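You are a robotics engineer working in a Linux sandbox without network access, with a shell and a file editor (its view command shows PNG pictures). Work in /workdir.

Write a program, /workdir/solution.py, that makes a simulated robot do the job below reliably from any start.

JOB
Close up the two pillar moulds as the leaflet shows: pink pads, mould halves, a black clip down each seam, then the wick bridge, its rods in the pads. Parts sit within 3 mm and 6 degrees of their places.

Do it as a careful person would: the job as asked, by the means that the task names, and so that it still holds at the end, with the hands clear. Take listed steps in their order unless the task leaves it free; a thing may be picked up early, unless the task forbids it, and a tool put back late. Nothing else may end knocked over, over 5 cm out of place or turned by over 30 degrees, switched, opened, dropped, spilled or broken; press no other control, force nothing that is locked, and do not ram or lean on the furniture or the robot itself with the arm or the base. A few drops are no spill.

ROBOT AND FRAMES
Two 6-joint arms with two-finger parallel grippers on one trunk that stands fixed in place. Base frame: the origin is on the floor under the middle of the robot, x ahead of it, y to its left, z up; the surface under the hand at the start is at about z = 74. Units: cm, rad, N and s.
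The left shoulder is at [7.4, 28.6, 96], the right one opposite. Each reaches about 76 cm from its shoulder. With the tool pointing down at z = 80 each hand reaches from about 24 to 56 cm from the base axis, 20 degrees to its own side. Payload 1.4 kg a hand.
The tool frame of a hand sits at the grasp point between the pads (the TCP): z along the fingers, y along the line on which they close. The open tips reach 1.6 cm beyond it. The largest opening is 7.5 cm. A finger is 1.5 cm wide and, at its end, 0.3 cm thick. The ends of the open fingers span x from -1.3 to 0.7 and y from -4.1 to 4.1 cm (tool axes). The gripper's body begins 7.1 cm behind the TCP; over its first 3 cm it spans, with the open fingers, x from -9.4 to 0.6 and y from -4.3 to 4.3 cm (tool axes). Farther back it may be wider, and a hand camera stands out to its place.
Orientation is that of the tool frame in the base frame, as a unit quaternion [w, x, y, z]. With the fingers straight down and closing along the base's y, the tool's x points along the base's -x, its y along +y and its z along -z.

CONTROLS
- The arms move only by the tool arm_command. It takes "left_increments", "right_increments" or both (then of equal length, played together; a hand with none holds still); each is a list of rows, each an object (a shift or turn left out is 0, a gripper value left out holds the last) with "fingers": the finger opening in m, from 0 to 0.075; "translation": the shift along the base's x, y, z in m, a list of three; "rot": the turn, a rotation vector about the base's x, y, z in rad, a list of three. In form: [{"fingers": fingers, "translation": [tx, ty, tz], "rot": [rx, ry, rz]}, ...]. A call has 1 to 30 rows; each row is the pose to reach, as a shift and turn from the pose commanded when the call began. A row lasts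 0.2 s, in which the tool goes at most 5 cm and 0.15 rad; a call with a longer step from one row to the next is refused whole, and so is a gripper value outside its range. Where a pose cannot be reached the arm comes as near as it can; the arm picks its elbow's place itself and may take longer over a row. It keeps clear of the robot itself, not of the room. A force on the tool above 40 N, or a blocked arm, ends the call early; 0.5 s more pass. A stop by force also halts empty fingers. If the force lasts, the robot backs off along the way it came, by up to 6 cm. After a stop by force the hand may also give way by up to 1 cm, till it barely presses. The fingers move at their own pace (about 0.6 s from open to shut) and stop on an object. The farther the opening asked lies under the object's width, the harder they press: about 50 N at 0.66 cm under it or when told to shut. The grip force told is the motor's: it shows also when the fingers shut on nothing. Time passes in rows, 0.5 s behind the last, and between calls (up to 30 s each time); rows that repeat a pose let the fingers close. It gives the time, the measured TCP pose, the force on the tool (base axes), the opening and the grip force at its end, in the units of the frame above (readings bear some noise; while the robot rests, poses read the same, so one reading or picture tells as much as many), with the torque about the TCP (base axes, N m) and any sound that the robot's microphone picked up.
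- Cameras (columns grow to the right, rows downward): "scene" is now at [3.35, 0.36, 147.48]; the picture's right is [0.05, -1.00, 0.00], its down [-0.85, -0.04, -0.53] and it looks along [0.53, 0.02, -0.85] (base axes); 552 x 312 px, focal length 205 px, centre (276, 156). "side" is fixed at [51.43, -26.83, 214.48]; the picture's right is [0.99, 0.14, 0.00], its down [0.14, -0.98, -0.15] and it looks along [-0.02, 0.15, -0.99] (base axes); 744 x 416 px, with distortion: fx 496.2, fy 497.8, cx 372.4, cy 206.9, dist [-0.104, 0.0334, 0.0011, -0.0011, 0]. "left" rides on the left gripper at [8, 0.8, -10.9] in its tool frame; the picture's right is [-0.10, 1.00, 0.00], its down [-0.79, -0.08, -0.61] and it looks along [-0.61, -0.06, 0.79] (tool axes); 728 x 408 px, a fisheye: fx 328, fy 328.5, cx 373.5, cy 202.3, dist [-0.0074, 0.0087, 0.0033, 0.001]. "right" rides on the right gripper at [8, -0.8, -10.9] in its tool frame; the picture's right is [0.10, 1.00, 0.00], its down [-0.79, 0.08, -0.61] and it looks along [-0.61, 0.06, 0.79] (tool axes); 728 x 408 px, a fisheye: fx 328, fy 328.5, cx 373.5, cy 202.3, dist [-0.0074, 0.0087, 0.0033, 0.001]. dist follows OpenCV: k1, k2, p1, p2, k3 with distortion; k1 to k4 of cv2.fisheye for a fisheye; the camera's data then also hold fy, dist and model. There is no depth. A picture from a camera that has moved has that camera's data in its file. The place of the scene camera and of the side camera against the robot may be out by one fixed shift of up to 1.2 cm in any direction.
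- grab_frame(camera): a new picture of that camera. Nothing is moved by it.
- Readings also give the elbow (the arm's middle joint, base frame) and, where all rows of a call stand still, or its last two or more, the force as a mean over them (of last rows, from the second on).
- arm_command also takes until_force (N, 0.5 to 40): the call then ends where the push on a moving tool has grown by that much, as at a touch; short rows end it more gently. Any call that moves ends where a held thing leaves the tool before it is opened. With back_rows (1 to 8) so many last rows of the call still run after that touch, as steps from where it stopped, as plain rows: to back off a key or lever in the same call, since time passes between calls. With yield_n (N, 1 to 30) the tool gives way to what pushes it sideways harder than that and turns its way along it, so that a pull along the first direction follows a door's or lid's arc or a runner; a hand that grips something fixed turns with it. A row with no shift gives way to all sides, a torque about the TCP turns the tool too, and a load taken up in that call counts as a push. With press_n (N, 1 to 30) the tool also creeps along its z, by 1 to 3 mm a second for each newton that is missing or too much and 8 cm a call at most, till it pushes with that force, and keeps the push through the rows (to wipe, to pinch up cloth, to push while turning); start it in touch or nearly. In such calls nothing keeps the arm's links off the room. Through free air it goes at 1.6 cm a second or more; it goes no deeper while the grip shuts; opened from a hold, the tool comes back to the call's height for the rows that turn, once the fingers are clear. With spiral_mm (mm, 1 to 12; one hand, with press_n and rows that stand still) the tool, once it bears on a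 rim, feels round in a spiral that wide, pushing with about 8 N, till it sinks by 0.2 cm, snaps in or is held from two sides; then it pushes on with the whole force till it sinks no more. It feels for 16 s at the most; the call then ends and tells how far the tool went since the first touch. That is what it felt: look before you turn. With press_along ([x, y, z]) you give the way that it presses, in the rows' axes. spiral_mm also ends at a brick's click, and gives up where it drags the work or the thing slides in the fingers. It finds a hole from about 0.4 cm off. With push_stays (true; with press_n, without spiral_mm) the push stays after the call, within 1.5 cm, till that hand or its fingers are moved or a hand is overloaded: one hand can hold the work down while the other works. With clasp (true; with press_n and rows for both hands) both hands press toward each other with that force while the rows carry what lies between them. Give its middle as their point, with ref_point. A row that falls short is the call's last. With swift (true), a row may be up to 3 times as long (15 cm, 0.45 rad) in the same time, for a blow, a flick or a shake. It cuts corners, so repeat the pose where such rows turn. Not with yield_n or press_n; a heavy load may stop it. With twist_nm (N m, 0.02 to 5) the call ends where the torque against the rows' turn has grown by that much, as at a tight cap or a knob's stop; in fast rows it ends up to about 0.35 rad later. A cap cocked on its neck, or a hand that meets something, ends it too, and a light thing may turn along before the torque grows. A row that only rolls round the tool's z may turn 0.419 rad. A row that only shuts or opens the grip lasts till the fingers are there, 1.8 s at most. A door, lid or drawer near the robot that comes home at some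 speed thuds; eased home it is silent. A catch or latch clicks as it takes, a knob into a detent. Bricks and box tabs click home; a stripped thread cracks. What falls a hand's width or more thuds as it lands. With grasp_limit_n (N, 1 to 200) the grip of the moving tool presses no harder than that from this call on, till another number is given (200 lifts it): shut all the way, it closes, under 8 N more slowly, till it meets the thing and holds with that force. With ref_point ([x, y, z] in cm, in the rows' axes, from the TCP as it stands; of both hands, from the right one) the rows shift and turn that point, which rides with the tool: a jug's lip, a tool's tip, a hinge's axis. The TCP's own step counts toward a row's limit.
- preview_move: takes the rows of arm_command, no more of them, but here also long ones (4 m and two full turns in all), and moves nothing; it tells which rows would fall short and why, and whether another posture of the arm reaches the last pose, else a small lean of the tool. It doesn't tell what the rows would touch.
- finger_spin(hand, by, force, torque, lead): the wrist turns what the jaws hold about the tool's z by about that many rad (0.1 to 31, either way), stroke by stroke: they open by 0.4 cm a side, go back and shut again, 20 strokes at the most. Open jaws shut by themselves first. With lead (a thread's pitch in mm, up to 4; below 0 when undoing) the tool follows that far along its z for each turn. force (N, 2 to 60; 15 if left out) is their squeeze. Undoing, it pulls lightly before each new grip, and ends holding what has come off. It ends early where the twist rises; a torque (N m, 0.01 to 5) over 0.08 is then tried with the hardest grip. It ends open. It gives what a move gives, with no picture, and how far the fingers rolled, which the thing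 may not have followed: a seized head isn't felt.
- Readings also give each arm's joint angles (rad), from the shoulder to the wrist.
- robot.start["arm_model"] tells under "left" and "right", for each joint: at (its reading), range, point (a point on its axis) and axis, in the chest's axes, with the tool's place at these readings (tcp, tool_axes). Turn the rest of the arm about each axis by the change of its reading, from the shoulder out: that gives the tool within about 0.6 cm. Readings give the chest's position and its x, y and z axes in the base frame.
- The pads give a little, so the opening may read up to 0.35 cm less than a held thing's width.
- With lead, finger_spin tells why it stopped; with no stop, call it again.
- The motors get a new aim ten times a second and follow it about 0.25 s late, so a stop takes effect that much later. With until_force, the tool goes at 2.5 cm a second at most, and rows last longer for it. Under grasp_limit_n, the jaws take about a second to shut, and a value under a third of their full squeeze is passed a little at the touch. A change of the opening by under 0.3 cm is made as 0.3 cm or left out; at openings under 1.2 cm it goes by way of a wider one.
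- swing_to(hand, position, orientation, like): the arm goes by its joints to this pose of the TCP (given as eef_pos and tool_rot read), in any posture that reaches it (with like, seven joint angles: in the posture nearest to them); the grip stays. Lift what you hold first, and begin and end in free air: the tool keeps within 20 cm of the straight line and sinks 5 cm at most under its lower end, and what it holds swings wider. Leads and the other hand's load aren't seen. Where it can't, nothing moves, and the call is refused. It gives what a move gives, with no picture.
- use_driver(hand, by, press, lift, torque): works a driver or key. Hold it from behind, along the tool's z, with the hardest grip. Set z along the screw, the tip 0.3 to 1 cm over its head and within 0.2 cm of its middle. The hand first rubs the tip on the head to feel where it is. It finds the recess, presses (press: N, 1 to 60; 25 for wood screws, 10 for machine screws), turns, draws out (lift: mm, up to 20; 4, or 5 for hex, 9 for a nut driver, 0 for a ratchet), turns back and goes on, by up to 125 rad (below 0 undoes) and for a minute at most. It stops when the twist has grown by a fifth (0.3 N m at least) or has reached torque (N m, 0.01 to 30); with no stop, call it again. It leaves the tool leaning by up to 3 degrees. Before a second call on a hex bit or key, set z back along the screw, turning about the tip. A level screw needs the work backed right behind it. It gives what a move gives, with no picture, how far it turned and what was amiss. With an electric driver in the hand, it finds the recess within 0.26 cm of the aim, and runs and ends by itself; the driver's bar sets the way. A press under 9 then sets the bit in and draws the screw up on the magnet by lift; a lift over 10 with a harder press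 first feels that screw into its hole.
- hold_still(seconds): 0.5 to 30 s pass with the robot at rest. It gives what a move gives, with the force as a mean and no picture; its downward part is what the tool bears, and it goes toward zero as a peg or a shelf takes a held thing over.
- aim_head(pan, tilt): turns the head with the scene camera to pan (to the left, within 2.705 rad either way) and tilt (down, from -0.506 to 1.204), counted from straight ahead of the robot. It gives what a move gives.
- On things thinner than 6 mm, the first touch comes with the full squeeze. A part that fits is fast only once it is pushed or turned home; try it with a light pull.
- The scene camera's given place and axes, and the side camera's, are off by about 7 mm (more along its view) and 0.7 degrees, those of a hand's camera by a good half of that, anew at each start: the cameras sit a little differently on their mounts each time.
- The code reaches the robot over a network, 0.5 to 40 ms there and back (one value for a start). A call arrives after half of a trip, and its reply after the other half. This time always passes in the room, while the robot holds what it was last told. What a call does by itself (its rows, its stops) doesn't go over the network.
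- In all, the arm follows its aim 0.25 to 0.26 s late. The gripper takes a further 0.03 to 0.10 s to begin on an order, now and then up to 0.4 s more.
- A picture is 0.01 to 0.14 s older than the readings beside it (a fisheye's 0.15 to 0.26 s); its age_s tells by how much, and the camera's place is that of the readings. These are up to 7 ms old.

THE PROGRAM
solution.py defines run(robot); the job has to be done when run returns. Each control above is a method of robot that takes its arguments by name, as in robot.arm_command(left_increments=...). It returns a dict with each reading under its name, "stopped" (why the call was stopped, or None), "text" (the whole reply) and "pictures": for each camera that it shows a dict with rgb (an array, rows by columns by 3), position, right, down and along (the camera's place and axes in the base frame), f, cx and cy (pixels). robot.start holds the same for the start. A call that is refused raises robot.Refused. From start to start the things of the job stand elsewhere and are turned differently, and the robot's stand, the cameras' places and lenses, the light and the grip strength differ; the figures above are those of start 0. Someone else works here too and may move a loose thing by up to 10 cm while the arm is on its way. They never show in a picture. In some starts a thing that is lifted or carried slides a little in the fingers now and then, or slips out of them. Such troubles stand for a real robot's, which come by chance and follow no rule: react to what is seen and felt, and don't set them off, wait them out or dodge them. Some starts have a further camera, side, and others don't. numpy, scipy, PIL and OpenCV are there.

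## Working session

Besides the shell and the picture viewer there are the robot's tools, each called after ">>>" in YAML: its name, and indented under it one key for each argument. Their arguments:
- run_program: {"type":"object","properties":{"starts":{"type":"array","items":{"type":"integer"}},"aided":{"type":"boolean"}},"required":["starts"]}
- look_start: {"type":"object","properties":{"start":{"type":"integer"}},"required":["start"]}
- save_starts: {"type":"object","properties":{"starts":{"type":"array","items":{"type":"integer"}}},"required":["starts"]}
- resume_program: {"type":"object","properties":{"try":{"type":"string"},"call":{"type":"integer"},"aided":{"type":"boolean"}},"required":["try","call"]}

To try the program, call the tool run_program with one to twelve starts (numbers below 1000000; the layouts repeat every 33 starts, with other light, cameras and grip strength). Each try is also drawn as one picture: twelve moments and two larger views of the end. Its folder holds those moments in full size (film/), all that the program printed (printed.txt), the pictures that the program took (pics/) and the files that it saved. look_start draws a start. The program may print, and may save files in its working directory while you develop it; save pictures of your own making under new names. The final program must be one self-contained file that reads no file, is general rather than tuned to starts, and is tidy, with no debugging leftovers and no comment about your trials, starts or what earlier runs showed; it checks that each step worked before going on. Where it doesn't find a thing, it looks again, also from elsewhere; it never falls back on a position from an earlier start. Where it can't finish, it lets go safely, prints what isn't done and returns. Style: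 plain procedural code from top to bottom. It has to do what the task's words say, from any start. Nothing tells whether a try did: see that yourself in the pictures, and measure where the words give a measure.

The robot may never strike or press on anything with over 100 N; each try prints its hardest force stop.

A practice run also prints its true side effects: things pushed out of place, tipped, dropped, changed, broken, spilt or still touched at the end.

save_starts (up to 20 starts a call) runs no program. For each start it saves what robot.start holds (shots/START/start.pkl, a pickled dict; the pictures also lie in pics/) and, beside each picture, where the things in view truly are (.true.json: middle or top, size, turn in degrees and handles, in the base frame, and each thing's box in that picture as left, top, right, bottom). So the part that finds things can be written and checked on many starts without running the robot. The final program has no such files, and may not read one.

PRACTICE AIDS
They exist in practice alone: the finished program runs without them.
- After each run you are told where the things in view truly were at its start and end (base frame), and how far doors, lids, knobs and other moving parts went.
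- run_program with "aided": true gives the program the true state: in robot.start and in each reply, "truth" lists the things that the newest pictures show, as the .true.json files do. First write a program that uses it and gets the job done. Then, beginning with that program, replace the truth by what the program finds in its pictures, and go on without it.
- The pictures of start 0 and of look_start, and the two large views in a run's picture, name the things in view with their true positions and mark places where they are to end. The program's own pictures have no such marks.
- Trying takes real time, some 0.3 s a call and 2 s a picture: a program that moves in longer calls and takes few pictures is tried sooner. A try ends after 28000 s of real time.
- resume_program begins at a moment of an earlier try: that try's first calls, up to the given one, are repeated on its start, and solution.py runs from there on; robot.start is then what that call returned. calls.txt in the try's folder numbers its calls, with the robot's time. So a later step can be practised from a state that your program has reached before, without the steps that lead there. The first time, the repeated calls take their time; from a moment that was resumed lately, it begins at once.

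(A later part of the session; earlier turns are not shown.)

```bash
cd /workdir; cat dev/src/8_plan.py
```

```text
# ---------------------------------------------------------------- choosing grips

DOWN = pose(turn=Y * np.pi)
USUAL_TILTS = range(-28, 77, 4)
ODD = 4.0     # the cost of a way of doing things that is only a last resort
ELBOW_ROOM = 0.6     # a loose part that is closer than this to the gripper is in its way
STRAIGHT_LIFT = {"pad": 2.0, "half": 3.0, "clip": 5.5, "bridge": 2.5}


def wall_hold(sides, tilt):
    """How deep and how far along to pinch a mould's wall, so that the tilted fingers clear the walls beside it."""
    outline = np.concatenate([np.linspace(FINGER[i, [edge, 0]], FINGER[i + 1, [edge, 0]], 40)
                              for edge in (1, 2) for i in (1, 2, 3)]) - PINCH[::2]
    along, down = (outline @ pose(turn=Y * tilt * DEG)[:3:2, :3:2]).T
    for depth in np.arange(1.3, -0.3, -0.05):
        sunk = along[down > -depth]
        if np.ptp(sunk) < 2 * APOTHEM[sides] * np.tan(np.pi / sides) - 0.55:
            break
    return depth, -(sunk.min() + sunk.max()) / 2


def grip_pose(point, face, tilt, along=0.0, skew=0.0):
    """The fingers closing on this point, across the direction face; angles are in degrees."""
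    return (pose(point, Z * (face - 90) * DEG) @ DOWN @ pose(X * along, X * skew * DEG)
            @ pose(turn=-Y * tilt * DEG) @ pose(-PINCH))


def family(kind):
    return kind.split()[-1].rstrip("46")


def grip_width(kind, grip):
    shape = SHAPES[kind]
    return WALL if family(kind) == "half" else np.ptp(shape["quads"][shape["colours"] != UNMODELLED] @ grip[:3, 1])


def grips_at(kind, tilt):
    """The fingers' poses in a part's frame at this tilt, each with a cost for holding less surely."""
    sides, usual = 6 if kind.endswith("6") else 4, tilt in USUAL_TILTS
    corners = np.arange(sides) * 360 / sides
    faces = corners + 180 / sides
    if family(kind) == "pad":
        over_rim = RIM_TOP - PLATE_TOP + 0.15 + 0.6 * np.cos(tilt * DEG) + 0.47 * abs(np.sin(tilt * DEG))
        point, along = Z * (over_rim if usual else PAD_HEIGHT / 2), usual * max(0, tilt - 30) / 35
        return ([(grip_pose(point, face, tilt, along), 0) for face in faces]
                + [(grip_pose(point, face, tilt, along + 0.4), ODD) for face in faces if along > 0.35]
                + [(grip_pose(Z * (1.75 if usual else PAD_HEIGHT / 2), corner, tilt), 2 * ODD) for corner in corners])
    if family(kind) == "clip":
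        return [(grip_pose(Z * 3.3, face, tilt), ODD * (face % 90 > 0)) for face in range(0, 360, 45)]
    if family(kind) == "half" and abs(tilt) < 80:
        depth, along = wall_hold(sides, tilt)
        point = [APOTHEM[sides] + WALL / 2, 0, HALF_HEIGHT - depth]
        return [(pose(turn=Z * face * DEG) @ grip_pose(point, flip, tilt, along), 3 * max(0, 0.8 - depth) ** 2)
                for face in faces[:sides // 2] for flip in (0, 180)]
    if kind == "bridge" and usual:
        grips = [(grip_pose(Z * (ROD_LENGTH + 0.62), face, tilt, along, skew), abs(along) / 20 + cost)
                 for along in (-9, -6, -4, 0, 4, 6, 9) for face in (90, 270)
                 for skew, cost in ((0, 0), (-39, ODD), (39, ODD), (-90, ODD), (90, ODD))]
        return [(grip, cost) for grip, cost in grips if gripper_gaps(grip[None], CLOUDS[kind], 3.6)[0] > 0.4]
    return []


@functools.lru_cache(maxsize=None)
def grip_table(kind, odd_ones):
    """The usual grips on a part; the odd ones are for parts that stand far off or have fallen over."""
    rows = [(grip, tilt, cost, grip_width(kind, grip))
            for tilt in [*USUAL_TILTS, *range(88, 181, 12), *range(-40, -180, -12)] for grip, cost in grips_at(kind, tilt)
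            if odd_ones or (tilt in USUAL_TILTS and cost < ODD)]
    return dict(zip(("pose", "tilt", "cost", "width"), map(np.array, zip(*rows))))


def gripper_gaps(poses, points, widths):
    """For each pose of the fingers, opened a little beyond a width, the gripper's distance from these points."""
    if not len(points) or not len(poses):
        return np.full(len(poses), 10.0)
    x, y, z = ((points - poses[:, None, :3, 3]) @ poses[:, :3, :3]).transpose(2, 0, 1)
    y, half = abs(y), np.reshape(widths, (-1, 1)) / 2
    back, front, thick = (np.interp(z, FINGER[:, 0], FINGER[:, column]) for column in (1, 2, 3))
    fingers = (back - x, x - front, half - y, y - half - 0.6 - thick, -7.1 - z, z - 1.6)
    body = (-10.0 - x, x - 1.0, y - np.maximum(4.7, half + 3.2), -26 - z, z + 6.5 + 0.08 * x)
    camera = (-x, x - 10.2, y - 2.2, -13.3 - z, z + 9.8, 0.785 * x + 0.62 * z - 0.75)
    return np.min([functools.reduce(np.maximum, sides).min(1) for sides in (fingers, body, camera)], 0)


def cloud_of(body):
    return apply(place(body), CLOUDS[body["kind"]])


def loose_parts():
    return [thing for thing in things("loose") if family(thing["kind"]) in ("pad", "half", "clip")]


def obstacles(near, *but):
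    """Points on everything round this place, except on these things."""
    clouds = [cloud_of(body) for body in solids()
              if body["kind"] in CLOUDS and body["state"] != "held" and not any(body is other for other in but)]
    points = np.concatenate(clouds + [WORLD["clutter"]])
    return points[np.linalg.norm(points - near, axis=1) < 28]


def crowding(thing, T, grips, wanted):
    """For each wanted grip on a thing at this pose, the cost of coming close to the table and to other things.

    Only loose parts may be in the way: they can be set aside."""
    poses, costs = T @ grips["pose"], np.full(len(wanted), np.inf)
    heights = corners_along(2, poses, grips["width"] + 2.0) - TABLE
    usable = wanted & (heights[:, :4].min(1) > 0.1) & (heights[:, 4:].min(1) > 0.4)
    gaps, firm_gaps = (gripper_gaps(poses[usable], obstacles(T[:3, 3], thing, *but), grips["width"][usable])
                       for but in ([], loose_parts()))
    tight = np.clip(1 - np.minimum(gaps, heights[usable, 4:].min(1) - 0.4) / 1.5, 0, 1.5)
    costs[usable] = np.where(firm_gaps < -0.2, np.inf, 2 * tight ** 2 + 2 * (gaps < np.minimum(firm_gaps, ELBOW_ROOM)))
    return costs


def strain(places, grips, lift):
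    """For each place of a thing, each hand and each grip, the cost of the arm being near its limits there or above."""
    poses = np.asarray(places)[:, None] @ grips["pose"]
    room = np.stack([np.minimum(*(solve_arm(hand, as_read(hand, raised(poses, height)))[1] for height in (0, lift)))
                     for hand in SIDE], 1)
    return np.where(room < 0.0, np.inf, 2.5 * np.clip(1 - room / 0.12, 0, 1) ** 2)


def effort(thing, T, grips, lift):
    """For each hand and grip, the cost of holding a thing at this pose."""
    costs = strain([T], grips, lift)[0]
    return costs + crowding(thing, T, grips, np.isfinite(costs).any(0))


def sharing(places, grips):
    """Costs that keep each hand to its own end of the bridge, so that both can hold it at these places."""
    along = corners_along(0, grips["pose"], grips["width"])
    end = (along.min(1) > 1.5).astype(float) - (along.max(1) < -1.5)
    leftward = np.asarray(places)[:, 1, 0, None, None] * np.array(list(SIDE.values()))[:, None] * end
    return np.where(leftward > 0.7, 0, np.inf)


def spare_places(thing, stances):
    """Poses on free parts of the table, each with a cost for how close other things are."""
    spots, shape = WORLD["free table"], shape_of(thing)
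    points = np.concatenate([cloud_of(body)[::3] for body in WORLD["bodies"] if body is not thing and body["kind"] in CLOUDS])
    gaps = np.linalg.norm(spots[:, None, :2] - points[:, :2], axis=2).min(1) - min(shape["half size"][0], 9)
    free = np.flatnonzero(gaps > 2)
    turns = [on_support(thing["kind"], pose(turn=Z * yaw * DEG) @ stance @ pose(-shape["middle"]), 0)
             for stance, _ in stances for yaw in range(0, 360, 20)]
    pairs = np.random.default_rng(0).permutation(len(free) * len(turns))[:2500]
    spot, turn = free[pairs // len(turns)], pairs % len(turns)
    places = np.array(turns)[turn]
    places[:, :3, 3] += spots[spot]
    return places, np.clip(1 - gaps[spot] / 7, 0, 1)


def tried_in_vain(poses):
    """For each pose of the fingers, a cost for each earlier grip much like it that failed."""
    return sum(ODD * (np.linalg.norm(poses[:, :3, 3] - T[:3, 3], axis=1) < 1.5)
               * (np.linalg.norm(poses[:, :3, :3] - T[:3, :3], axis=(1, 2)) < 0.25) for T in WORLD["failed grips"])


def taking_costs(thing, odd_ones):
    """The grips to choose from, and the cost for each hand of taking the thing so. A present hold is the first grip."""
    grips, T = grip_table(thing["kind"], odd_ones), place(thing)
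    if thing["state"] != "held":
        lift = 3.6 if thing["state"] == "stored" else 0.3 if odd_ones else 1.0
        return grips, grips["cost"] + effort(thing, T, grips, lift) + tried_in_vain(T @ grips["pose"])
    hold = {"pose": inverse(thing["rest"]), "tilt": 0, "cost": 0, "width": thing["width"]}
    grips = {name: np.r_[[hold[name]], column] for name, column in grips.items()}
    costs = np.full((2, len(grips["cost"])), np.inf)
    if thing["offered"]:
        costs = grips["cost"] + effort(thing, T, grips, 1.0) + tried_in_vain(T @ grips["pose"]) + sharing([T], grips)[0]
    holder = [held_by(hand) is thing for hand in SIDE]
    costs[holder] = np.where(np.arange(costs.shape[1]) == 0, 0, np.inf)
    return grips, costs


def seating_costs(thing, seats, grips):
    """The cost for each seat, hand and grip. A clip may be let go a little short of home."""
    lift = STRAIGHT_LIFT[family(thing["kind"])]
    costs = np.array([effort(thing, T, grips, lift) for T in seats])
    if family(thing["kind"]) == "clip":
        costs = np.minimum(costs, [ODD + effort(thing, raised(T, 1.8), grips, lift - 1.8) for T in seats])
    return costs + grips["cost"] + ((grips["tilt"] - 5) / 25) ** 2


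def spare_place_plans(thing, seats, grips, taking, seating):
    """Plans that first take the thing to a spare place. The bridge can't stand there: the other hand takes it over."""
    hand_over = thing["kind"] == "bridge"
    stances = STANCES[thing["kind"]][:None if thing["fell"] and not hand_over else 1]
    places, tight = spare_places(thing, stances)
    taking = taking + np.minimum(grips["tilt"] ** 2, 60 ** 2) / 50 ** 2
    if len(stances) > 1:
        seating = np.minimum(seating, np.where(abs(grips["tilt"] - 14) < 43, 3 * ODD + grips["cost"], np.inf))
    detour = 1.2 + tight + sum(np.linalg.norm(places[:, :3, 3] - T[:3, 3], axis=1) for T in (place(thing), seats[0])) / 100
    useful = np.flatnonzero(np.isfinite(taking).any(0) | np.isfinite(seating).any(0))
    grips, taking, seating = pick_rows(grips, useful), taking[:, useful], seating[:, useful]
    there = strain(places, grips, 4.0) + (sharing(places, grips) if hand_over else 0)
    plans = []
    for index in np.argsort(detour + (there + taking).min((1, 2)) + (there + seating).min((1, 2)))[:45:3]:
        here = there[index] + crowding(thing, places[index], grips, np.isfinite(there[index]).any(0))
        onward = (here + seating).min(1)
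        total = detour[index] + here + taking + (onward[::-1, None] if hand_over else onward.min())
        side, grip = np.unravel_index(total.argmin(), total.shape)
        plans.append((total.min(), side, useful[grip], None, places[index]))
    return plans


def plan_move(thing, seats):
    """Choose a hand, a grip, and the number of a seat, or else a spare place from which a seat can be reached."""
    for odd_ones in (False, True):
        grips, taking = taking_costs(thing, odd_ones)
        seating = seating_costs(thing, seats, grips)
        direct = taking + seating + (1000 if thing["kind"] == "unread clip" or thing["detour"] else 0)
        number, side, grip = np.unravel_index(direct.argmin(), direct.shape)
        plans = [(direct.min(), side, grip, number, None)]
        if direct.min() > taking.min() + seating.min() + 1.5:
            plans += spare_place_plans(thing, seats, grips, taking, seating.min(0))
        cost, side, grip, number, spare = min(plans, key=lambda plan: plan[0])
        if cost < 2 * ODD:
            break
    TRACE("plan", thing["kind"], thing["state"], list(SIDE)[side], "tilt", grips["tilt"][grip], "extra", round(grips["cost"][grip], 1), "cost", round(cost, 2), "direct", round(direct.min(), 2), "pick", round(taking.min(), 2), "seat", round(seating.min(), 2), None if spare is None else spare[:2, 3].round())
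    if cost >= 1000:
        thing["detour"] = False
        raise Setback("no grip reaches it")
    return list(SIDE)[side], grips["pose"][grip], number, spare


# The parts in the leaflet's order, each with its kind and its seat on the base. The rear is the base's +y side.
MOULD_TOP = LEDGE + HALF_HEIGHT + CLIP_CAP
SEATS = {
    "six-sided pad": ("pad6", pose([SOCKET_X[6], 0, PLATE_TOP])),
    "square pad": ("pad4", pose([SOCKET_X[4], 0, PLATE_TOP])),
    "rear six-sided half": ("half6", pose([SOCKET_X[6], 0, LEDGE])),
    "rear square half": ("half4", pose([SOCKET_X[4], 0, LEDGE])),
    "front six-sided half": ("half6", pose([SOCKET_X[6], 0, LEDGE], Z * np.pi)),
    "front square half": ("half4", pose([SOCKET_X[4], 0, LEDGE], Z * np.pi)),
    "six-sided mould's inner clip": ("clip", pose([SOCKET_X[6] + CLIP_OUT, 0, MOULD_TOP - CLIP_HEIGHT])),
    "square mould's inner clip": ("clip", pose([SOCKET_X[4] - CLIP_OUT, 0, MOULD_TOP - CLIP_HEIGHT], Z * np.pi)),
    "six-sided mould's outer clip": ("clip", pose([SOCKET_X[6] - CLIP_OUT, 0, MOULD_TOP - CLIP_HEIGHT], Z * np.pi)),
    "square mould's outer clip": ("clip", pose([SOCKET_X[4] + CLIP_OUT, 0, MOULD_TOP - CLIP_HEIGHT])),
    "wick bridge": ("bridge", pose(Z * (MOULD_TOP - ROD_LENGTH)))}


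def alike_seats(kind, seat):
    """The seat in all the turns in which the part is the same."""
    count = {"pad6": 6, "pad4": 4, "bridge": 2}.get(kind, 1)
    return [seat @ pose(turn=Z * 2 * np.pi * turn / count) for turn in range(count)]
```

```bash
cd /workdir; cat dev/src/9_job.py
```

```text
# ---------------------------------------------------------------- finding the parts

def set_up(robot):
    WORLD.clear()
    WORLD.update({"robot": robot, "bodies": [], "cov": np.zeros((0, 0)), "eyes": {}, "arms": {}, "joints": {},
                  "missing": 0, "refuted": [], "failed grips": []})
    for camera in ("scene", *SIDE):
        steady, unsteady = (STEADY_ERROR, POSTURE_ERROR) if camera in SIDE else (STEADY_ERROR / 3, POSTURE_ERROR / 50)
        eye = add_body("eye", np.eye(4), unsteady, steady=add_body("error", np.eye(4), 0 * steady),
                       unsteady=unsteady, mount=np.eye(4), white=np.log(np.float32([165, 150, 130])))
        both = rows_of([eye["steady"], eye])
        WORLD["cov"][np.ix_(both, both)] += np.tile(steady, (2, 2))
        WORLD["eyes"][camera] = eye
        if camera in SIDE:
            WORLD["arms"][camera] = {"eye": eye, "fingers": add_body("fingers", np.eye(4), spread(0.35, 0.35, 0.3, 0.3), eye)}
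    note(robot.start)
    for camera, eye in WORLD["eyes"].items():
        eye["joints"] = WORLD["joints"][camera]
        if camera in SIDE:
            WORLD["arms"][camera]["command"] = eye["reading"]
            eye["mount"] = inverse(eye["reading"]) @ given_pose(robot.start["pictures"][camera])
    WORLD["stand"] = add_body("robot stand", np.eye(4), spread(0.1, 0.1, 0.1, 0.1))
    kinds = ["base", "block"] + [kind.replace("clip", "unread clip") for kind, _ in SEATS.values()]
    WORLD["base"], block, *_, bridge = [add_body(kind, np.eye(4), np.eye(6), state="lost") for kind in kinds]
    attach(bridge, pose(Z * BRIDGE_IN_BLOCK), spread(0.1, 0.03, 1.5, 1), block, "stored")


def depth_in(region):
    return cv2.distanceTransform(np.uint8(region), cv2.DIST_L2, 5)


def chart_table(view):
    """From the head's picture, note where the table is bare, and where other things may stand on it."""
    bare = table_region(view, expected_colours(view) < UNMODELLED)
    table = cv2.morphologyEx(np.uint8(bare), cv2.MORPH_CLOSE, np.ones((13, 13))) > 0
    free = (depth_in(bare) > 6) & (depth_in(depth_in(table) < 12) < 5.5)
    WORLD["free table"] = GROUND[3::3, ::3][free[3::3, ::3]]
    beyond = depth_in(~table)
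    behind = (beyond > 1) & (beyond < 14) & (np.cumsum(bare, 0) > 15)
    WORLD["clutter"] = (GROUND + Z * (1 + 1.9 * beyond[..., None]))[:, ::2][behind[:, ::2]]


def survey():
    """Look over the whole table with the head, the arms being out of the way."""
    for hand in SIDE:
        park(hand)
    for pan in (0.0, 0.45, -0.45):
        note(WORLD["robot"].aim_head(pan=pan, tilt=1.0))
        view = look("scene")
        if pan == 0:
            chart_table(view)
        if not things("lost"):
            break


def use(hand):
    """Clear the table for this hand."""
    for other in SIDE:
        if other != hand and not (held_by(other) and held_by(other)["offered"]):
            park(other)


def peer_at(point, facing=None):
    """Bring a hand's camera close to a point, if possible on the side that faces this way."""
    poses = np.array([pose(point, Z * heading * DEG) @ pose(turn=-Y * tilt * DEG) @ DOWN @ pose(turn=Z * roll * DEG) @ pose([aside, 0, -ahead])
                      for heading in range(-90, 91, 30) for tilt in (0, 25, 50, 70) for roll in range(-120, 121, 30)
                      for aside, ahead in ((4, 14), (14, 12), (20, 6), (10, 20))])
    poses = poses[corners_along(2, poses, 7.5).min(1) > CARRY_LEVEL - 1]
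    poses = poses[gripper_gaps(poses, obstacles(point), 4) > 2]
    choices = []
    for hand in SIDE:
        sight = (poses @ WORLD["eyes"][hand]["mount"])[:, :3, 3] - point
        worth = (0.3 + unit(sight) @ (Z if facing is None else facing)) / np.linalg.norm(sight, axis=1)
        worth[solve_arm(hand, as_read(hand, poses))[1] < 0.03] = -1
        choices.append((worth.max(), hand, poses[worth.argmax()]))
    worth, hand, T = max(choices, key=lambda choice: choice[0])
    if worth > 0:
        use(hand)
        travel(hand, T, None if held_by(hand) else 7.5)
        look(hand)


def unseated(kind):
    return [thing for thing in solids() if thing["kind"].endswith(kind) and thing["seat"] is None]


def find(kind):
    """The parts of this kind that are yet to be seated. If none is known, look for one with the hands' cameras."""
    spots = [middle_of(thing)[:2] for thing in things("lost") if thing["kind"].endswith(kind)]
    spots += [(22, -30), (42, -35), (62, -25), (42, 0), (22, 0), (22, 30), (42, 35), (62, 25)]
    for spot in filter(in_work_area, spots):
        if not unseated(kind):
            peer_at(np.r_[spot, TABLE])
    if not unseated(kind):
        WORLD["missing"] = -1
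        raise Setback(f"no {family(kind)} is to be seen")
    return unseated(kind)


def choose_part(name):
    """The part to take next: one marked for a detour, else one for this seat that was begun with or is nearest."""
    kind, seat = SEATS[name]
    seat = place(WORLD["base"]) @ seat
    parts = [part for part in loose_parts() if part["detour"]] or find(kind)
    thing = min(parts, key=lambda part: (not part["begun"], part["kind"] == "unread clip", apart(place(part), seat)[0]))
    thing["begun"] = True
    if thing["kind"] == "unread clip":
        peer_at(middle_of(thing), -(place(thing) @ pose(turn=Z * thing["slot"][:4].argmax() * np.pi / 2))[:3, 0])
    if thing["state"] == "lost":
        raise Setback("something has been moved")
    if family(thing["kind"]) == "half" and abs(thing["T"][2, 2]) < 0.5:
        ends = thing["T"], thing["T"] @ upended(thing["kind"])
        thing["T"] = min(ends, key=lambda T: effort(thing, T, grip_table(thing["kind"], True), 1.0).min())
    return thing


# ---------------------------------------------------------------- picking up and putting down
# A target is a pose that counts from a body, or the mean of several such poses.

def target_pose(target):
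    poses = [place(body) @ T for body, T in target]
    return nudged(poses[0], np.mean([step_between(poses[0], T) for T in poses], 0))


def fingers_for(hand, T):
    """The fingers' pose that brings what they hold, or else themselves, to this pose."""
    return T @ inverse(held_by(hand)["T"]) if held_by(hand) else T


def check_hold(hand):
    """Make sure that the load of this hand is still between its fingers."""
    thing = held_by(hand)
    if thing and WORLD["arms"][hand]["fingers"]["opening"] < 0.4 * thing["width"]:
        thing["fell"] = True
        forget(thing)
        raise Setback("the part slipped out of the fingers")


def watch(hand, target):
    """Look with a hand, and make sure that its load is still in it and its target still there."""
    before = target_pose(target)
    check_hold(hand)
    look(hand)
    distance, angle = apart(before, target_pose(target))
    if distance > 2 or angle > 10 * DEG or any(rides_on(body, lost) for body, _ in target for lost in things("lost")):
        raise Setback("something has been moved")


def home_in(hand, target, offset, allowed, height_weight=0.33):
    """Steer by the hand's camera till the load, or else the fingers, is at this offset from the target."""
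    for attempt in range(6):
        steer(hand, fingers_for(hand, pose(offset) @ target_pose(target)))
        watch(hand, target)
        goal = within_reach(hand, fingers_for(hand, pose(offset) @ target_pose(target)))
        load = inverse(fingers_for(hand, np.eye(4)))
        miss = step_between(finger_pose(hand) @ load, goal @ load)
        TRACE("  miss", np.round(offset, 1), (miss[:3] * 10).round(1), (miss[3:] / DEG).round(1))
        worst = max(np.hypot(*miss[:2]), abs(miss[2]) * height_weight, np.linalg.norm(miss[3:]) * 2.5)
        if worst < allowed * (1 + attempt / 4):
            break
    if np.linalg.norm(miss[:3]) > 1.5:
        raise Setback("the arm doesn't get there")


def withdraw(hand, thing, opening, distance=3.5):
    """Open the fingers and draw them off a part. If something keeps them from opening, they must not wedge in it."""
    fingers, opening = WORLD["arms"][hand]["fingers"], min(opening, 7.5)
    ease_off(hand)
    set_fingers(hand, opening)
    if fingers["opening"] < opening - 0.3:
        TRACE("blocked opening", fingers["opening"], opening)
        set_fingers(hand, max(fingers["opening"] - 0.1, 0))
    T = finger_pose(hand)
    glide(hand, within_reach(hand, pose(way_out(thing, T) * distance) @ T))


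def close_on(hand, thing, grip):
    """Steer the fingers round a part and shut them. Returns the part's pose in their frame."""
    fingers, width, target = WORLD["arms"][hand]["fingers"], grip_width(thing["kind"], grip), [(thing, grip)]
    before = way_out(thing, target_pose(target)) * 2.6
    hovers = np.array([pose(before + Z * height) @ target_pose(target) for height in (3, 5, 7, 9)])
    first = np.argmax(np.minimum(gripper_gaps(hovers, obstacles(middle_of(thing), thing), width), 1.5))
    travel(hand, hovers[first], min(width + 2.0, 7.5))
    watch(hand, target)
    if first:
        home_in(hand, target, before + Z * 3, 0.5)
    agreed = thing["agrees"] * (thing["seen"] >= 12)
    home_in(hand, target, before, 0.3)
    if max(agreed, thing["agrees"]) < 0.5 and thing["state"] != "held":
        forget(thing)
        raise Setback("the part is not as it seemed")
    home_in(hand, target, before * 0, 0.15, 0.7)
    # The closing fingers square the part up between them; only a miss in their own plane stays.
    miss = step_between(np.eye(4), inverse(target_pose(target)) @ finger_pose(hand))
    set_fingers(hand, 0)
    TRACE("closed", fingers["opening"])
    if not 0.4 * width < fingers["opening"] < width + 0.7:
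        raise Setback("the fingers missed the part")
    return inverse(grip @ nudged(np.eye(4), miss * [1, 0, 1, 0, 1, 0]))


def pick_up(hand, thing, grip):
    """Grip a part, which the other hand may be holding out, and lift it a little."""
    fingers, width = WORLD["arms"][hand]["fingers"], grip_width(thing["kind"], grip)
    planned, givers = place(thing) @ grip, [other for other in SIDE if held_by(other)]
    use(hand)
    try:
        in_hand = close_on(hand, thing, grip)
    except Setback:
        WORLD["failed grips"].append(planned)
        withdraw(hand, thing, width + 2.0)
        raise
    thing.update({"came from": place(thing), "width": width, "offered": False})
    attach(thing, finger_pose(hand) @ in_hand, spread(0.08, 0.08, 1.3, 1.3, in_hand[:3, 3] - PINCH), fingers, "held")
    for giver in givers:
        withdraw(giver, thing, width + 2.0)
        park(giver)
    lift = 4.0 * (Z if thing["kind"] == "bridge" else upward(finger_pose(hand)))
    glide(hand, within_reach(hand, pose(lift) @ finger_pose(hand)))
    watch(hand, [(WORLD["stand"], np.eye(4))])


def press(hand, command, wiggle=0.0):
    """Go slowly to a command, then circle this widely round it. The arm gives, so a command beyond a stop is a push."""
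    turns = np.arange(1, 19) * np.pi / 3
    circling = [pose(wiggle * np.sin(turn / 6) * np.array([np.cos(turn), np.sin(turn), 0])) @ command for turn in turns]
    play(hand, rows_along(hand, [command], 0.4) + (circling if wiggle else []) + [command])


def hold_over(hand, spot):
    """Bring the held part to just above a pose."""
    target = [(WORLD["stand"], spot)]
    travel(hand, fingers_for(hand, raised(spot, 4)))
    watch(hand, target)
    home_in(hand, target, Z * 0.7, 0.35)


def put_down(hand, spot):
    """Stand the held part at a pose in which it rests, and let go of it."""
    thing = held_by(hand)
    hold_over(hand, spot)
    drop = underside(thing["kind"], place(thing)) - underside(thing["kind"], spot)
    press(hand, raised(WORLD["arms"][hand]["command"], -drop - 0.3))
    set_loose(thing, nudged(spot, step_between(spot, place(thing)) * [1, 1, 0, 0, 0, 1]), spread(0.3, 0.03, 0.1, 3))
    withdraw(hand, thing, thing["width"] + 1.6)
    look(hand)


# ---------------------------------------------------------------- seating

# For each sort of part, the stops on the way to its seat: offset from the seat and the miss allowed there.
APPROACH = {"pad": [((0, 0, 2.0), 0.25), ((0, 0, 1.0), 0.08)],
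            "half": [((0, 0.7, 2.6), 0.3), ((0, 0.15, 1.2), 0.1)],
            "clip": [((0, 0, 5.0), 0.3), ((0, 0, 4.45), 0.05)],
            "bridge": [((0, 0, 9.8), 0.5), ((0, 0, 5.0), 0.5), ((0, 0, 2.3), 0.15)]}
# How far over its seat a part that misses comes to rest, below what it is surely in, and how far aside it is tried.
ENTRY = {"pad": (0.6, 0.3, 0.12), "half": (0.8, 0.45, 0.12), "clip": (4.0, 3.3, 0.09), "bridge": (1.5, 1.1, 0.5)}


def push_down(hand, target, command, wiggle=0.0):
    """Press to this command. Returns how far the held part then is above and beside its target."""
    press(hand, command, wiggle)
    check_hold(hand)
    look(hand)
    miss = step_between(target_pose(target), place(held_by(hand)))
    TRACE("pressed", wiggle, (miss[:3] * 10).round(1), (miss[3:] / DEG).round(1), WORLD["arms"][hand]["force"])
    return miss[2], np.hypot(*miss[:2])


def enter_seat(hand, target):
    """Steer the held part over its seat and ease it in. Only a light push is used: a mould tips over readily."""
    sort, axes = family(held_by(hand)["kind"]), target_pose(target)[:3, :3]
    stops, (entry, inside, dither) = APPROACH[sort], ENTRY[sort]
    travel(hand, fingers_for(hand, pose(axes @ stops[0][0] * [3, 3, 1] + 2 * Z) @ target_pose(target)))
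    watch(hand, target)
    across = unit(finger_pose(hand)[:3, 1] * [1, 1, 0])
    for attempt, (ahead, aside) in enumerate(((0, 0), (1, 0), (-1, 0), (0, 0.7), (0, -0.7), (2, 0), (-2, 0))):
        shift = dither * (ahead * np.cross(across, Z) + aside * across)
        for offset, allowed in stops[-1 if attempt else 0:]:
            home_in(hand, target, axes @ offset + shift, allowed)
        hover = WORLD["arms"][hand]["command"]
        if sort == "half":
            shift = shift - 0.15 * axes[:, 1]
        home = command_for(hand, fingers_for(hand, pose(shift) @ target_pose(target)))
        if sort == "half":
            press(hand, raised(home, 1.15))
        for depth, wiggle in ((0.9, 0), (1.3, 0 if sort == "clip" else 0.4)):
            above, beside = push_down(hand, target, raised(home, entry - depth), wiggle)
            if above < inside and beside < 0.6:
                return True
        press(hand, hover)
    return False


def push_home(hand, target):
    """Push a part that has entered its seat down as far as the fingers can follow it."""
    thing, short = held_by(hand), 0
    if thing["kind"] == "clip":
        heights = np.arange(0, 2.5, 0.2)
        poses = np.array([fingers_for(hand, raised(target_pose(target), height)) for height in heights])
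        short = heights[np.argmax(gripper_gaps(poses, obstacles(poses[0, :3, 3]), thing["width"]) > 0.15)]
    if thing["kind"] == "bridge":
        home_in(hand, target, Z * 0.5, 0.1)
    above = step_between(target_pose(target), place(thing))[2]
    home = command_for(hand, fingers_for(hand, raised(target_pose(target), short)))
    for depth in (0.25, 0.35, 0.7):
        if above > short + 0.2:
            above, _ = push_down(hand, target, raised(home, max(above - short - 1.8, -depth)))


def settle(thing, name):
    """Count a part as seated if it is close enough to this seat. Tells whether it is."""
    top = pose(shape_of(thing)["middle"] * [1, 1, 2])
    for seat in alike_seats(*SEATS[name]):
        seat = place(WORLD["base"]) @ seat
        distance, angle = apart(seat @ top, place(thing) @ top)
        if distance < (0.22 if thing["kind"] == "bridge" else 0.35) and angle < 6 * DEG:
            attach(thing, seat, SEAT_PLAY, WORLD["base"], "seated")
            thing["seat"] = name
    return thing["seat"] == name


def check_seat(hand, thing, name, seat):
    """Make sure, from the hand that has just let go of it, that a part sits in its place."""
    top = shape_of(thing)["middle"] * [1, 1, 2]
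    attach(thing, place(WORLD["base"]) @ seat, spread(0.15, 0.1, 1.5, 2, -top), WORLD["base"], "seated")
    follow_slide(look(hand), thing, (0, -0.4, -0.8, -1.2, -1.6))
    TRACE("seated", thing["kind"], (step_between(seat @ pose(top), thing["T"] @ pose(top)) * np.repeat([10, 1 / DEG], 3)).round(1), thing["seen"], round(thing["agrees"], 2))
    if thing["seen"] >= 12 and thing["agrees"] < 0.35:
        thing["fell"] = True
        forget(thing)
        raise Setback("it is not in its seat")
    if not settle(thing, name):
        set_loose(thing, place(thing), spread(0.3, 0.3, 2, 2, -top))
        raise Setback("it doesn't sit right")


def seat_part(hand, name, seat):
    thing, target = held_by(hand), [(WORLD["base"], seat)]
    if thing["kind"] == "clip":
        target = [(half, inverse(half["rest"]) @ seat) for half in things("seated")
                  if family(half["kind"]) == "half" and apart(half["rest"], seat)[0] < 7.5]
    if not enter_seat(hand, target):
        thing["detour"] = True
        raise Setback("it doesn't go in")
    push_home(hand, target)
    set_loose(thing, place(thing), spread(0.3, 0.3, 2, 2))
    withdraw(hand, thing, thing["width"] + 1.1, 7.0 if thing["kind"] == "bridge" else 3.5)
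    check_seat(hand, thing, name, seat)


# ---------------------------------------------------------------- the job

def open_seats():
    return [name for name in SEATS if not any(thing["seat"] == name for thing in WORLD["bodies"])]


def empty_hands():
    """Put what the hands hold back where it came from."""
    for hand in SIDE:
        if held_by(hand):
            put_down(hand, held_by(hand)["came from"])


def in_the_way(thing, grip, places):
    """The loose parts that the gripper would come too close to with a thing so held at these places."""
    poses, width = np.array(places) @ grip, grip_width(thing["kind"], grip)
    return [part for part in loose_parts() if part is not thing and gripper_gaps(poses, cloud_of(part), width).min() < ELBOW_ROOM]


def walled_in():
    """The loose parts that will be much harder to reach once the moulds stand."""
    moulds = np.concatenate([apply(place(WORLD["base"]) @ seat, CLOUDS[kind][::2])
                             for kind, seat in SEATS.values() if family(kind) in ("half", "clip")])
    parts = []
    for part in loose_parts():
        grips, costs = taking_costs(part, False)
        rows = np.flatnonzero(costs.min(0) < costs.min() + 2.5)
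        if len(rows) and gripper_gaps(place(part) @ grips["pose"][rows], moulds, grips["width"][rows]).max() < 1:
            parts.append(part)
    return parts


def set_aside(parts):
    """Mark these parts, each only once, for a detour to a spare place. Tells whether any was marked."""
    parts = [part for part in parts if not part["set aside"]]
    for part in parts:
        TRACE("set aside", part["kind"], place(part)[:2, 3].round())
        part.update({"set aside": True, "detour": True})
    return bool(parts)


def work_on(name):
    """Take the next step towards filling this seat."""
    TRACE("JOB", name)
    for hand in SIDE:
        check_hold(hand)
    if len(things("lost")) > WORLD["missing"]:
        survey()
    WORLD["missing"] = len(things("lost"))
    base = find("base")[0]
    if name == "rear six-sided half":
        set_aside(walled_in())
    thing = things("held")[0] if things("held") else choose_part(name)
    own = next(other for other in open_seats() if thing["kind"].endswith(SEATS[other][0]))
    if thing["state"] == "loose" and settle(thing, own):
        return
    thing["detour"] |= own != name
    seats = alike_seats(*SEATS[own])
    hand, grip, number, spare = plan_move(thing, [place(base) @ seat for seat in seats])
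    if held_by(hand) is not thing:
        goal = place(base) @ seats[number] if spare is None else spare
        if thing["offered"] or not set_aside(in_the_way(thing, grip, [place(thing), goal])):
            pick_up(hand, thing, grip)
    elif spare is None:
        seat_part(hand, name, seats[number])
    elif thing["kind"] != "bridge":
        put_down(hand, spare)
    elif own == name:
        hold_over(hand, spare)
        thing.update(offered=True, detour=False)
    else:
        empty_hands()


def attempt(label, step, *arguments):
    """Carry out a step, and report it if it does not work."""
    try:
        step(*arguments)
    except (Setback, WORLD["robot"].Refused) as trouble:
        TRACE("SETBACK", trouble)
        print(f"{label}: {trouble}")


def run(robot):
    set_up(robot)
    steps_left = dict.fromkeys(SEATS, 16)
    while open_seats() and steps_left[open_seats()[0]]:
        name = open_seats()[0]
        steps_left[name] -= 1
        attempt(name, work_on, name)
    attempt("letting go", empty_hands)
    for hand in SIDE:
        attempt("clearing the hands", park, hand)
    TRACE(look("scene") and "")
    print("Not done: " + ", ".join(open_seats()) if open_seats() else "Both moulds are closed up.")
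```

```bash
cd /workdir; cat dev/src/6_track.py
```

```text
# ---------------------------------------------------------------- keeping track from picture to picture

UNREST, SEAT_PLAY = spread(0.02, 0.002, 0.01, 0.2), spread(0.07, 0.03, 0.7, 1.2)
STEADY_ERROR, POSTURE_ERROR = spread(1.0, 1.0, 3.0, 3.0), spread(0.6, 0.6, 1.6, 1.6)


def allow_for_motion(eye, joints):
    """A camera's error has a steady part, and a part that changes as the joints move."""
    kept = np.exp(-np.linalg.norm(joints - eye["joints"]) / 1.2 - 0.02)
    own, steady = rows_of([eye]), rows_of([eye["steady"]])
    mix = np.eye(len(WORLD["cov"]))
    mix[own, own], mix[own, steady] = kept, 1 - kept
    WORLD["cov"] = mix @ WORLD["cov"] @ mix.T
    loosen(eye, (1 - kept ** 2) * eye["unsteady"])
    eye["T"] = nudged(eye["T"], (1 - kept) * step_between(eye["T"], eye["steady"]["T"]))
    eye["joints"] = joints


def fit_all(view, shown, expected):
    """Fit the edges of the shown bodies together. Returns the covariance that results."""
    for reaches in ((12, 8, 5), (4, 3, 2)):
        marks = visible_marks(view, shown)
        cov = fine_fit(view, marks, WORLD["bodies"], expected, WORLD["cov"], reaches)
    grade(view, marks, shown)
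    return cov


def doubtful(body):
    return body["seen"] >= 12 and body["agrees"] < 0.5


def forget(thing):
    """Count a thing as lost. If a part is lost at the same spot again, it may be lying down."""
    middle = middle_of(thing)
    relocate(thing, place(thing), np.eye(6))
    thing.update(state="lost", seat=None, kind="unread clip" if thing["kind"] == "clip" else thing["kind"])
    thing["fell"] |= any(kind == thing["kind"] and np.linalg.norm(spot - middle) < 4 for kind, spot in WORLD["refuted"])
    WORLD["refuted"].append((thing["kind"], middle))


def plainly_gone(view, thing):
    near = view["eye"] is WORLD["eyes"]["scene"] or pixels_per_cm(view, middle_of(thing)) > 8
    return thing["agrees"] < 0.35 and near and share_in_view(view, thing) > 0.5


def find_nearby(view, thing):
    """Try to fit a loose thing that is not quite where it was thought to be. Tells whether that worked."""
    T, seen, agreed, kept = thing["T"], thing["seen"], thing["agrees"], WORLD["cov"].copy()
    flat = abs(on_support(thing["kind"], T)[2, 3] - T[2, 3]) < 0.2
    lever = T[:3, 3] - middle_of(thing)
    leeway = spread(0.6, 0.02, 0.1, 8, lever) if flat else spread(0.4, 0.4, 7, 4, lever)
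    loosen(thing, leeway)
    rough_fit(view, visible_marks(view, [thing]), thing)
    try_pose(view, thing, thing["T"], leeway / 4)
    TRACE("nearby", thing["kind"], thing["number"], thing["state"], seen, round(agreed, 2), thing["seen"], round(thing["agrees"], 2), np.round(apart(T, thing["T"]), 2))
    if thing["seen"] > max(15, 0.6 * seen) and thing["agrees"] > max(0.65, agreed + 0.2):
        return True
    WORLD["cov"] = kept
    thing.update(T=T, seen=seen, agrees=agreed)
    return False


def follow_slide(view, thing, slides):
    """See whether a held or just seated thing matches the picture clearly better when slid down this far."""
    T, grades = thing["T"], {name: thing[name] for name in ("seen", "agrees", "creases")}
    matches = [(match_of(thing) + 0.1, T, grades)]
    for slide in slides if grades["agrees"] < 0.92 else ():
        score, slid = try_pose(view, thing, pose(-slide * frame_of(thing)[2, :3]) @ thing["first rest"], 6 * thing["play"])
        if thing["seen"] >= max(15, 0.7 * grades["seen"]):
            matches.append((score, slid, {name: thing[name] for name in grades}))
    score, slid, grades = max(matches, key=lambda match: match[0])
    thing.update(T=slid, **grades)
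    if slid is not T:
        TRACE("slid", thing["kind"], round(matches[0][0] - 0.1, 2), round(score, 2), thing["seen"], (step_between(thing["rest"], slid) * np.repeat([10, 1 / DEG], 3)).round(1))
        thing["rest"] = slid


def track(view):
    """Bring all poses in line with a picture, and forget loose things that are plainly not where they were."""
    eye, expected = view["eye"], [body["T"] for body in WORLD["bodies"]]
    in_hand = [body for body in solids() if rides_on(body, eye)][-1:]
    shown = [body for body in solids() if body["kind"] != "fingers" and body["state"] != "held"] + in_hand
    shown += [thing for thing in things("held") if thing["offered"] and not rides_on(thing, eye)]
    marks = visible_marks(view, shown)
    for body in [eye] + in_hand:
        rough_fit(view, marks, body)
    cov = fit_all(view, shown, expected)
    misfits = [body for body in shown if doubtful(body) and body["state"] != "fixed"]
    if misfits:
        sound = [body for body in shown if not any(body is misfit for misfit in misfits)]
        fit_all(view, sound, expected)
        for thing in (thing for thing in misfits if thing["state"] == "loose"):
            if find_nearby(view, thing):
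                sound.append(thing)
            elif plainly_gone(view, thing):
                TRACE("forget", thing["kind"], thing["number"])
                forget(thing)
            expected[thing["number"]] = thing["T"]
        cov = fit_all(view, sound, expected)
    WORLD["cov"] = cov
    for thing in things("held"):
        if rides_on(thing, eye):
            follow_slide(view, thing, (0, 0.3, 0.6, 0.9))


def probe_light(view, points):
    """The brightness at those rows of points that the picture shows; nothing if they look too close together."""
    pixels = project(view, points)
    across, along = pixels[0, -1] - pixels[0, 0], pixels[-1, 0] - pixels[0, 0]
    rows = unhidden(view, points.reshape(-1, 3), 0.15).reshape(len(points), -1).all(1)
    if rows.sum() < 4 or abs(np.linalg.det([across, along])) < 6 * np.linalg.norm([across, along], axis=1).max():
        return None
    return np.log(sample(view["linear"], pixels[rows]).sum(2) + 0.003) / 2


def read_clip(view, clip):
    """Weigh which side of a clip has the slot, a black stripe down its middle, and which of its ends is closed."""
    side = np.array([[[-0.97, y, z] for y in (-0.68, -0.15, 0.15, 0.68)] for z in np.linspace(1.5, 3.7, 7)])
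    end = np.array([[[x, y, CLIP_HEIGHT] for y in np.linspace(-0.6, 0.6, 5)] for x in np.linspace(-0.6, 0.6, 5)])
    quarters, T, votes = [pose(turn=Z * turn * np.pi / 2) for turn in range(4)], place(clip), np.zeros(6)
    steep = abs(unit(camera_of(view)[:3, 3] - middle_of(clip)) @ T[:3, 2]) > 0.87
    for number, quarter in enumerate(quarters):
        light = probe_light(view, apply(T @ quarter, side))
        if light is not None:
            stripe = np.median(light[:, [0, 3]].min(1) - light[:, 1:3].min(1))
            votes[number] = 2 * (stripe > 0.5) - (np.median(np.ptp(light[:, 1:3], axis=1)) + abs(stripe) < 0.25 and not steep)
    for number, flip in ((4, np.eye(4)), (5, upended("clip"))) if clip["fell"] else ():
        light = probe_light(view, apply(T @ flip, end))
        if light is not None:
            votes[number] = 1 * (np.ptp(light) > 0.7) - (np.ptp(light) < 0.4)
    TRACE("stripe", clip["number"], votes, clip["slot"])
    slot = clip["slot"] = np.clip(clip["slot"] + votes, -1, 3)
    second, first = np.argsort(slot[:4])[-2:]
    if slot[first] > slot[second] and (slot[4] != slot[5] or not clip["fell"]):
        turn = quarters[first] @ (upended("clip") if slot[4] > slot[5] else np.eye(4))
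        clip.update(kind="clip", T=clip["T"] @ turn, slot=np.array([slot[first], -1, -1, -1, -1, 0]))
    else:
        clip["kind"] = "unread clip"


def square_up(view, clip):
    """A clip looks much the same in other turns about its length; keep the one that matches best."""
    T = clip["T"]
    matches = [(match_of(clip) + 0.05, T)]
    matches += [try_pose(view, clip, T @ pose(turn=Z * turn * DEG), spread(0.2, 0.02, 0.1, 8)) for turn in (-30, 30, 45)]
    clip["T"] = max(matches, key=lambda match: match[0])[1]
    grade(view, visible_marks(view, [clip]), [clip])
    if apart(T, clip["T"])[1] > 15 * DEG:
        TRACE("squared", clip["number"], [round(match[0], 2) for match in matches])
        loosen(clip, spread(0.1, 0, 0, 4))
        clip.update(kind="unread clip", slot=np.zeros(6))


def check_still_seated(thing):
    """Forget a seated part when two pictures that should show it well do not."""
    if thing["seen"] > 12 * min(shape_of(thing)["radius"], 6):
        thing["strikes"] = (thing["strikes"] + 1) * (thing["agrees"] < 0.25)
    if thing["strikes"] > 1 and WORLD["base"]["agrees"] > 0.6:
        TRACE("unseated", thing["seat"])
        thing.update(fell=True, strikes=0)
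        forget(thing)


def given_pose(picture):
    return pose_from_axes(*(picture[name] for name in ("position", "right", "down", "along")))


def take_in(camera, picture, joints):
    """Learn what a picture tells."""
    eye = WORLD["eyes"][camera]
    eye["reading"] = given_pose(picture) @ inverse(eye["mount"])
    allow_for_motion(eye, joints)
    for thing in things("loose"):
        loosen(thing, UNREST)
    for thing in things("held", "seated", "stored"):
        relocate(thing, frame_of(thing) @ thing["rest"], thing["play"], thing["parent"])
    view = make_view(picture, eye)
    track(view)
    if search(view):
        track(view)
    for clip in things("loose"):
        if clip["kind"].endswith("clip") and clip["seen"] > 25:
            if clip["agrees"] < 0.88 and abs(clip["T"][2, 2]) > 0.9:
                square_up(view, clip)
            if clip["agrees"] > 0.7:
                read_clip(view, clip)
    for thing in things("seated"):
        check_still_seated(thing)
    return view


def look(camera):
    picture = WORLD["robot"].grab_frame(camera=camera)["pictures"][camera]
    return take_in(camera, picture, WORLD["joints"][camera])
```

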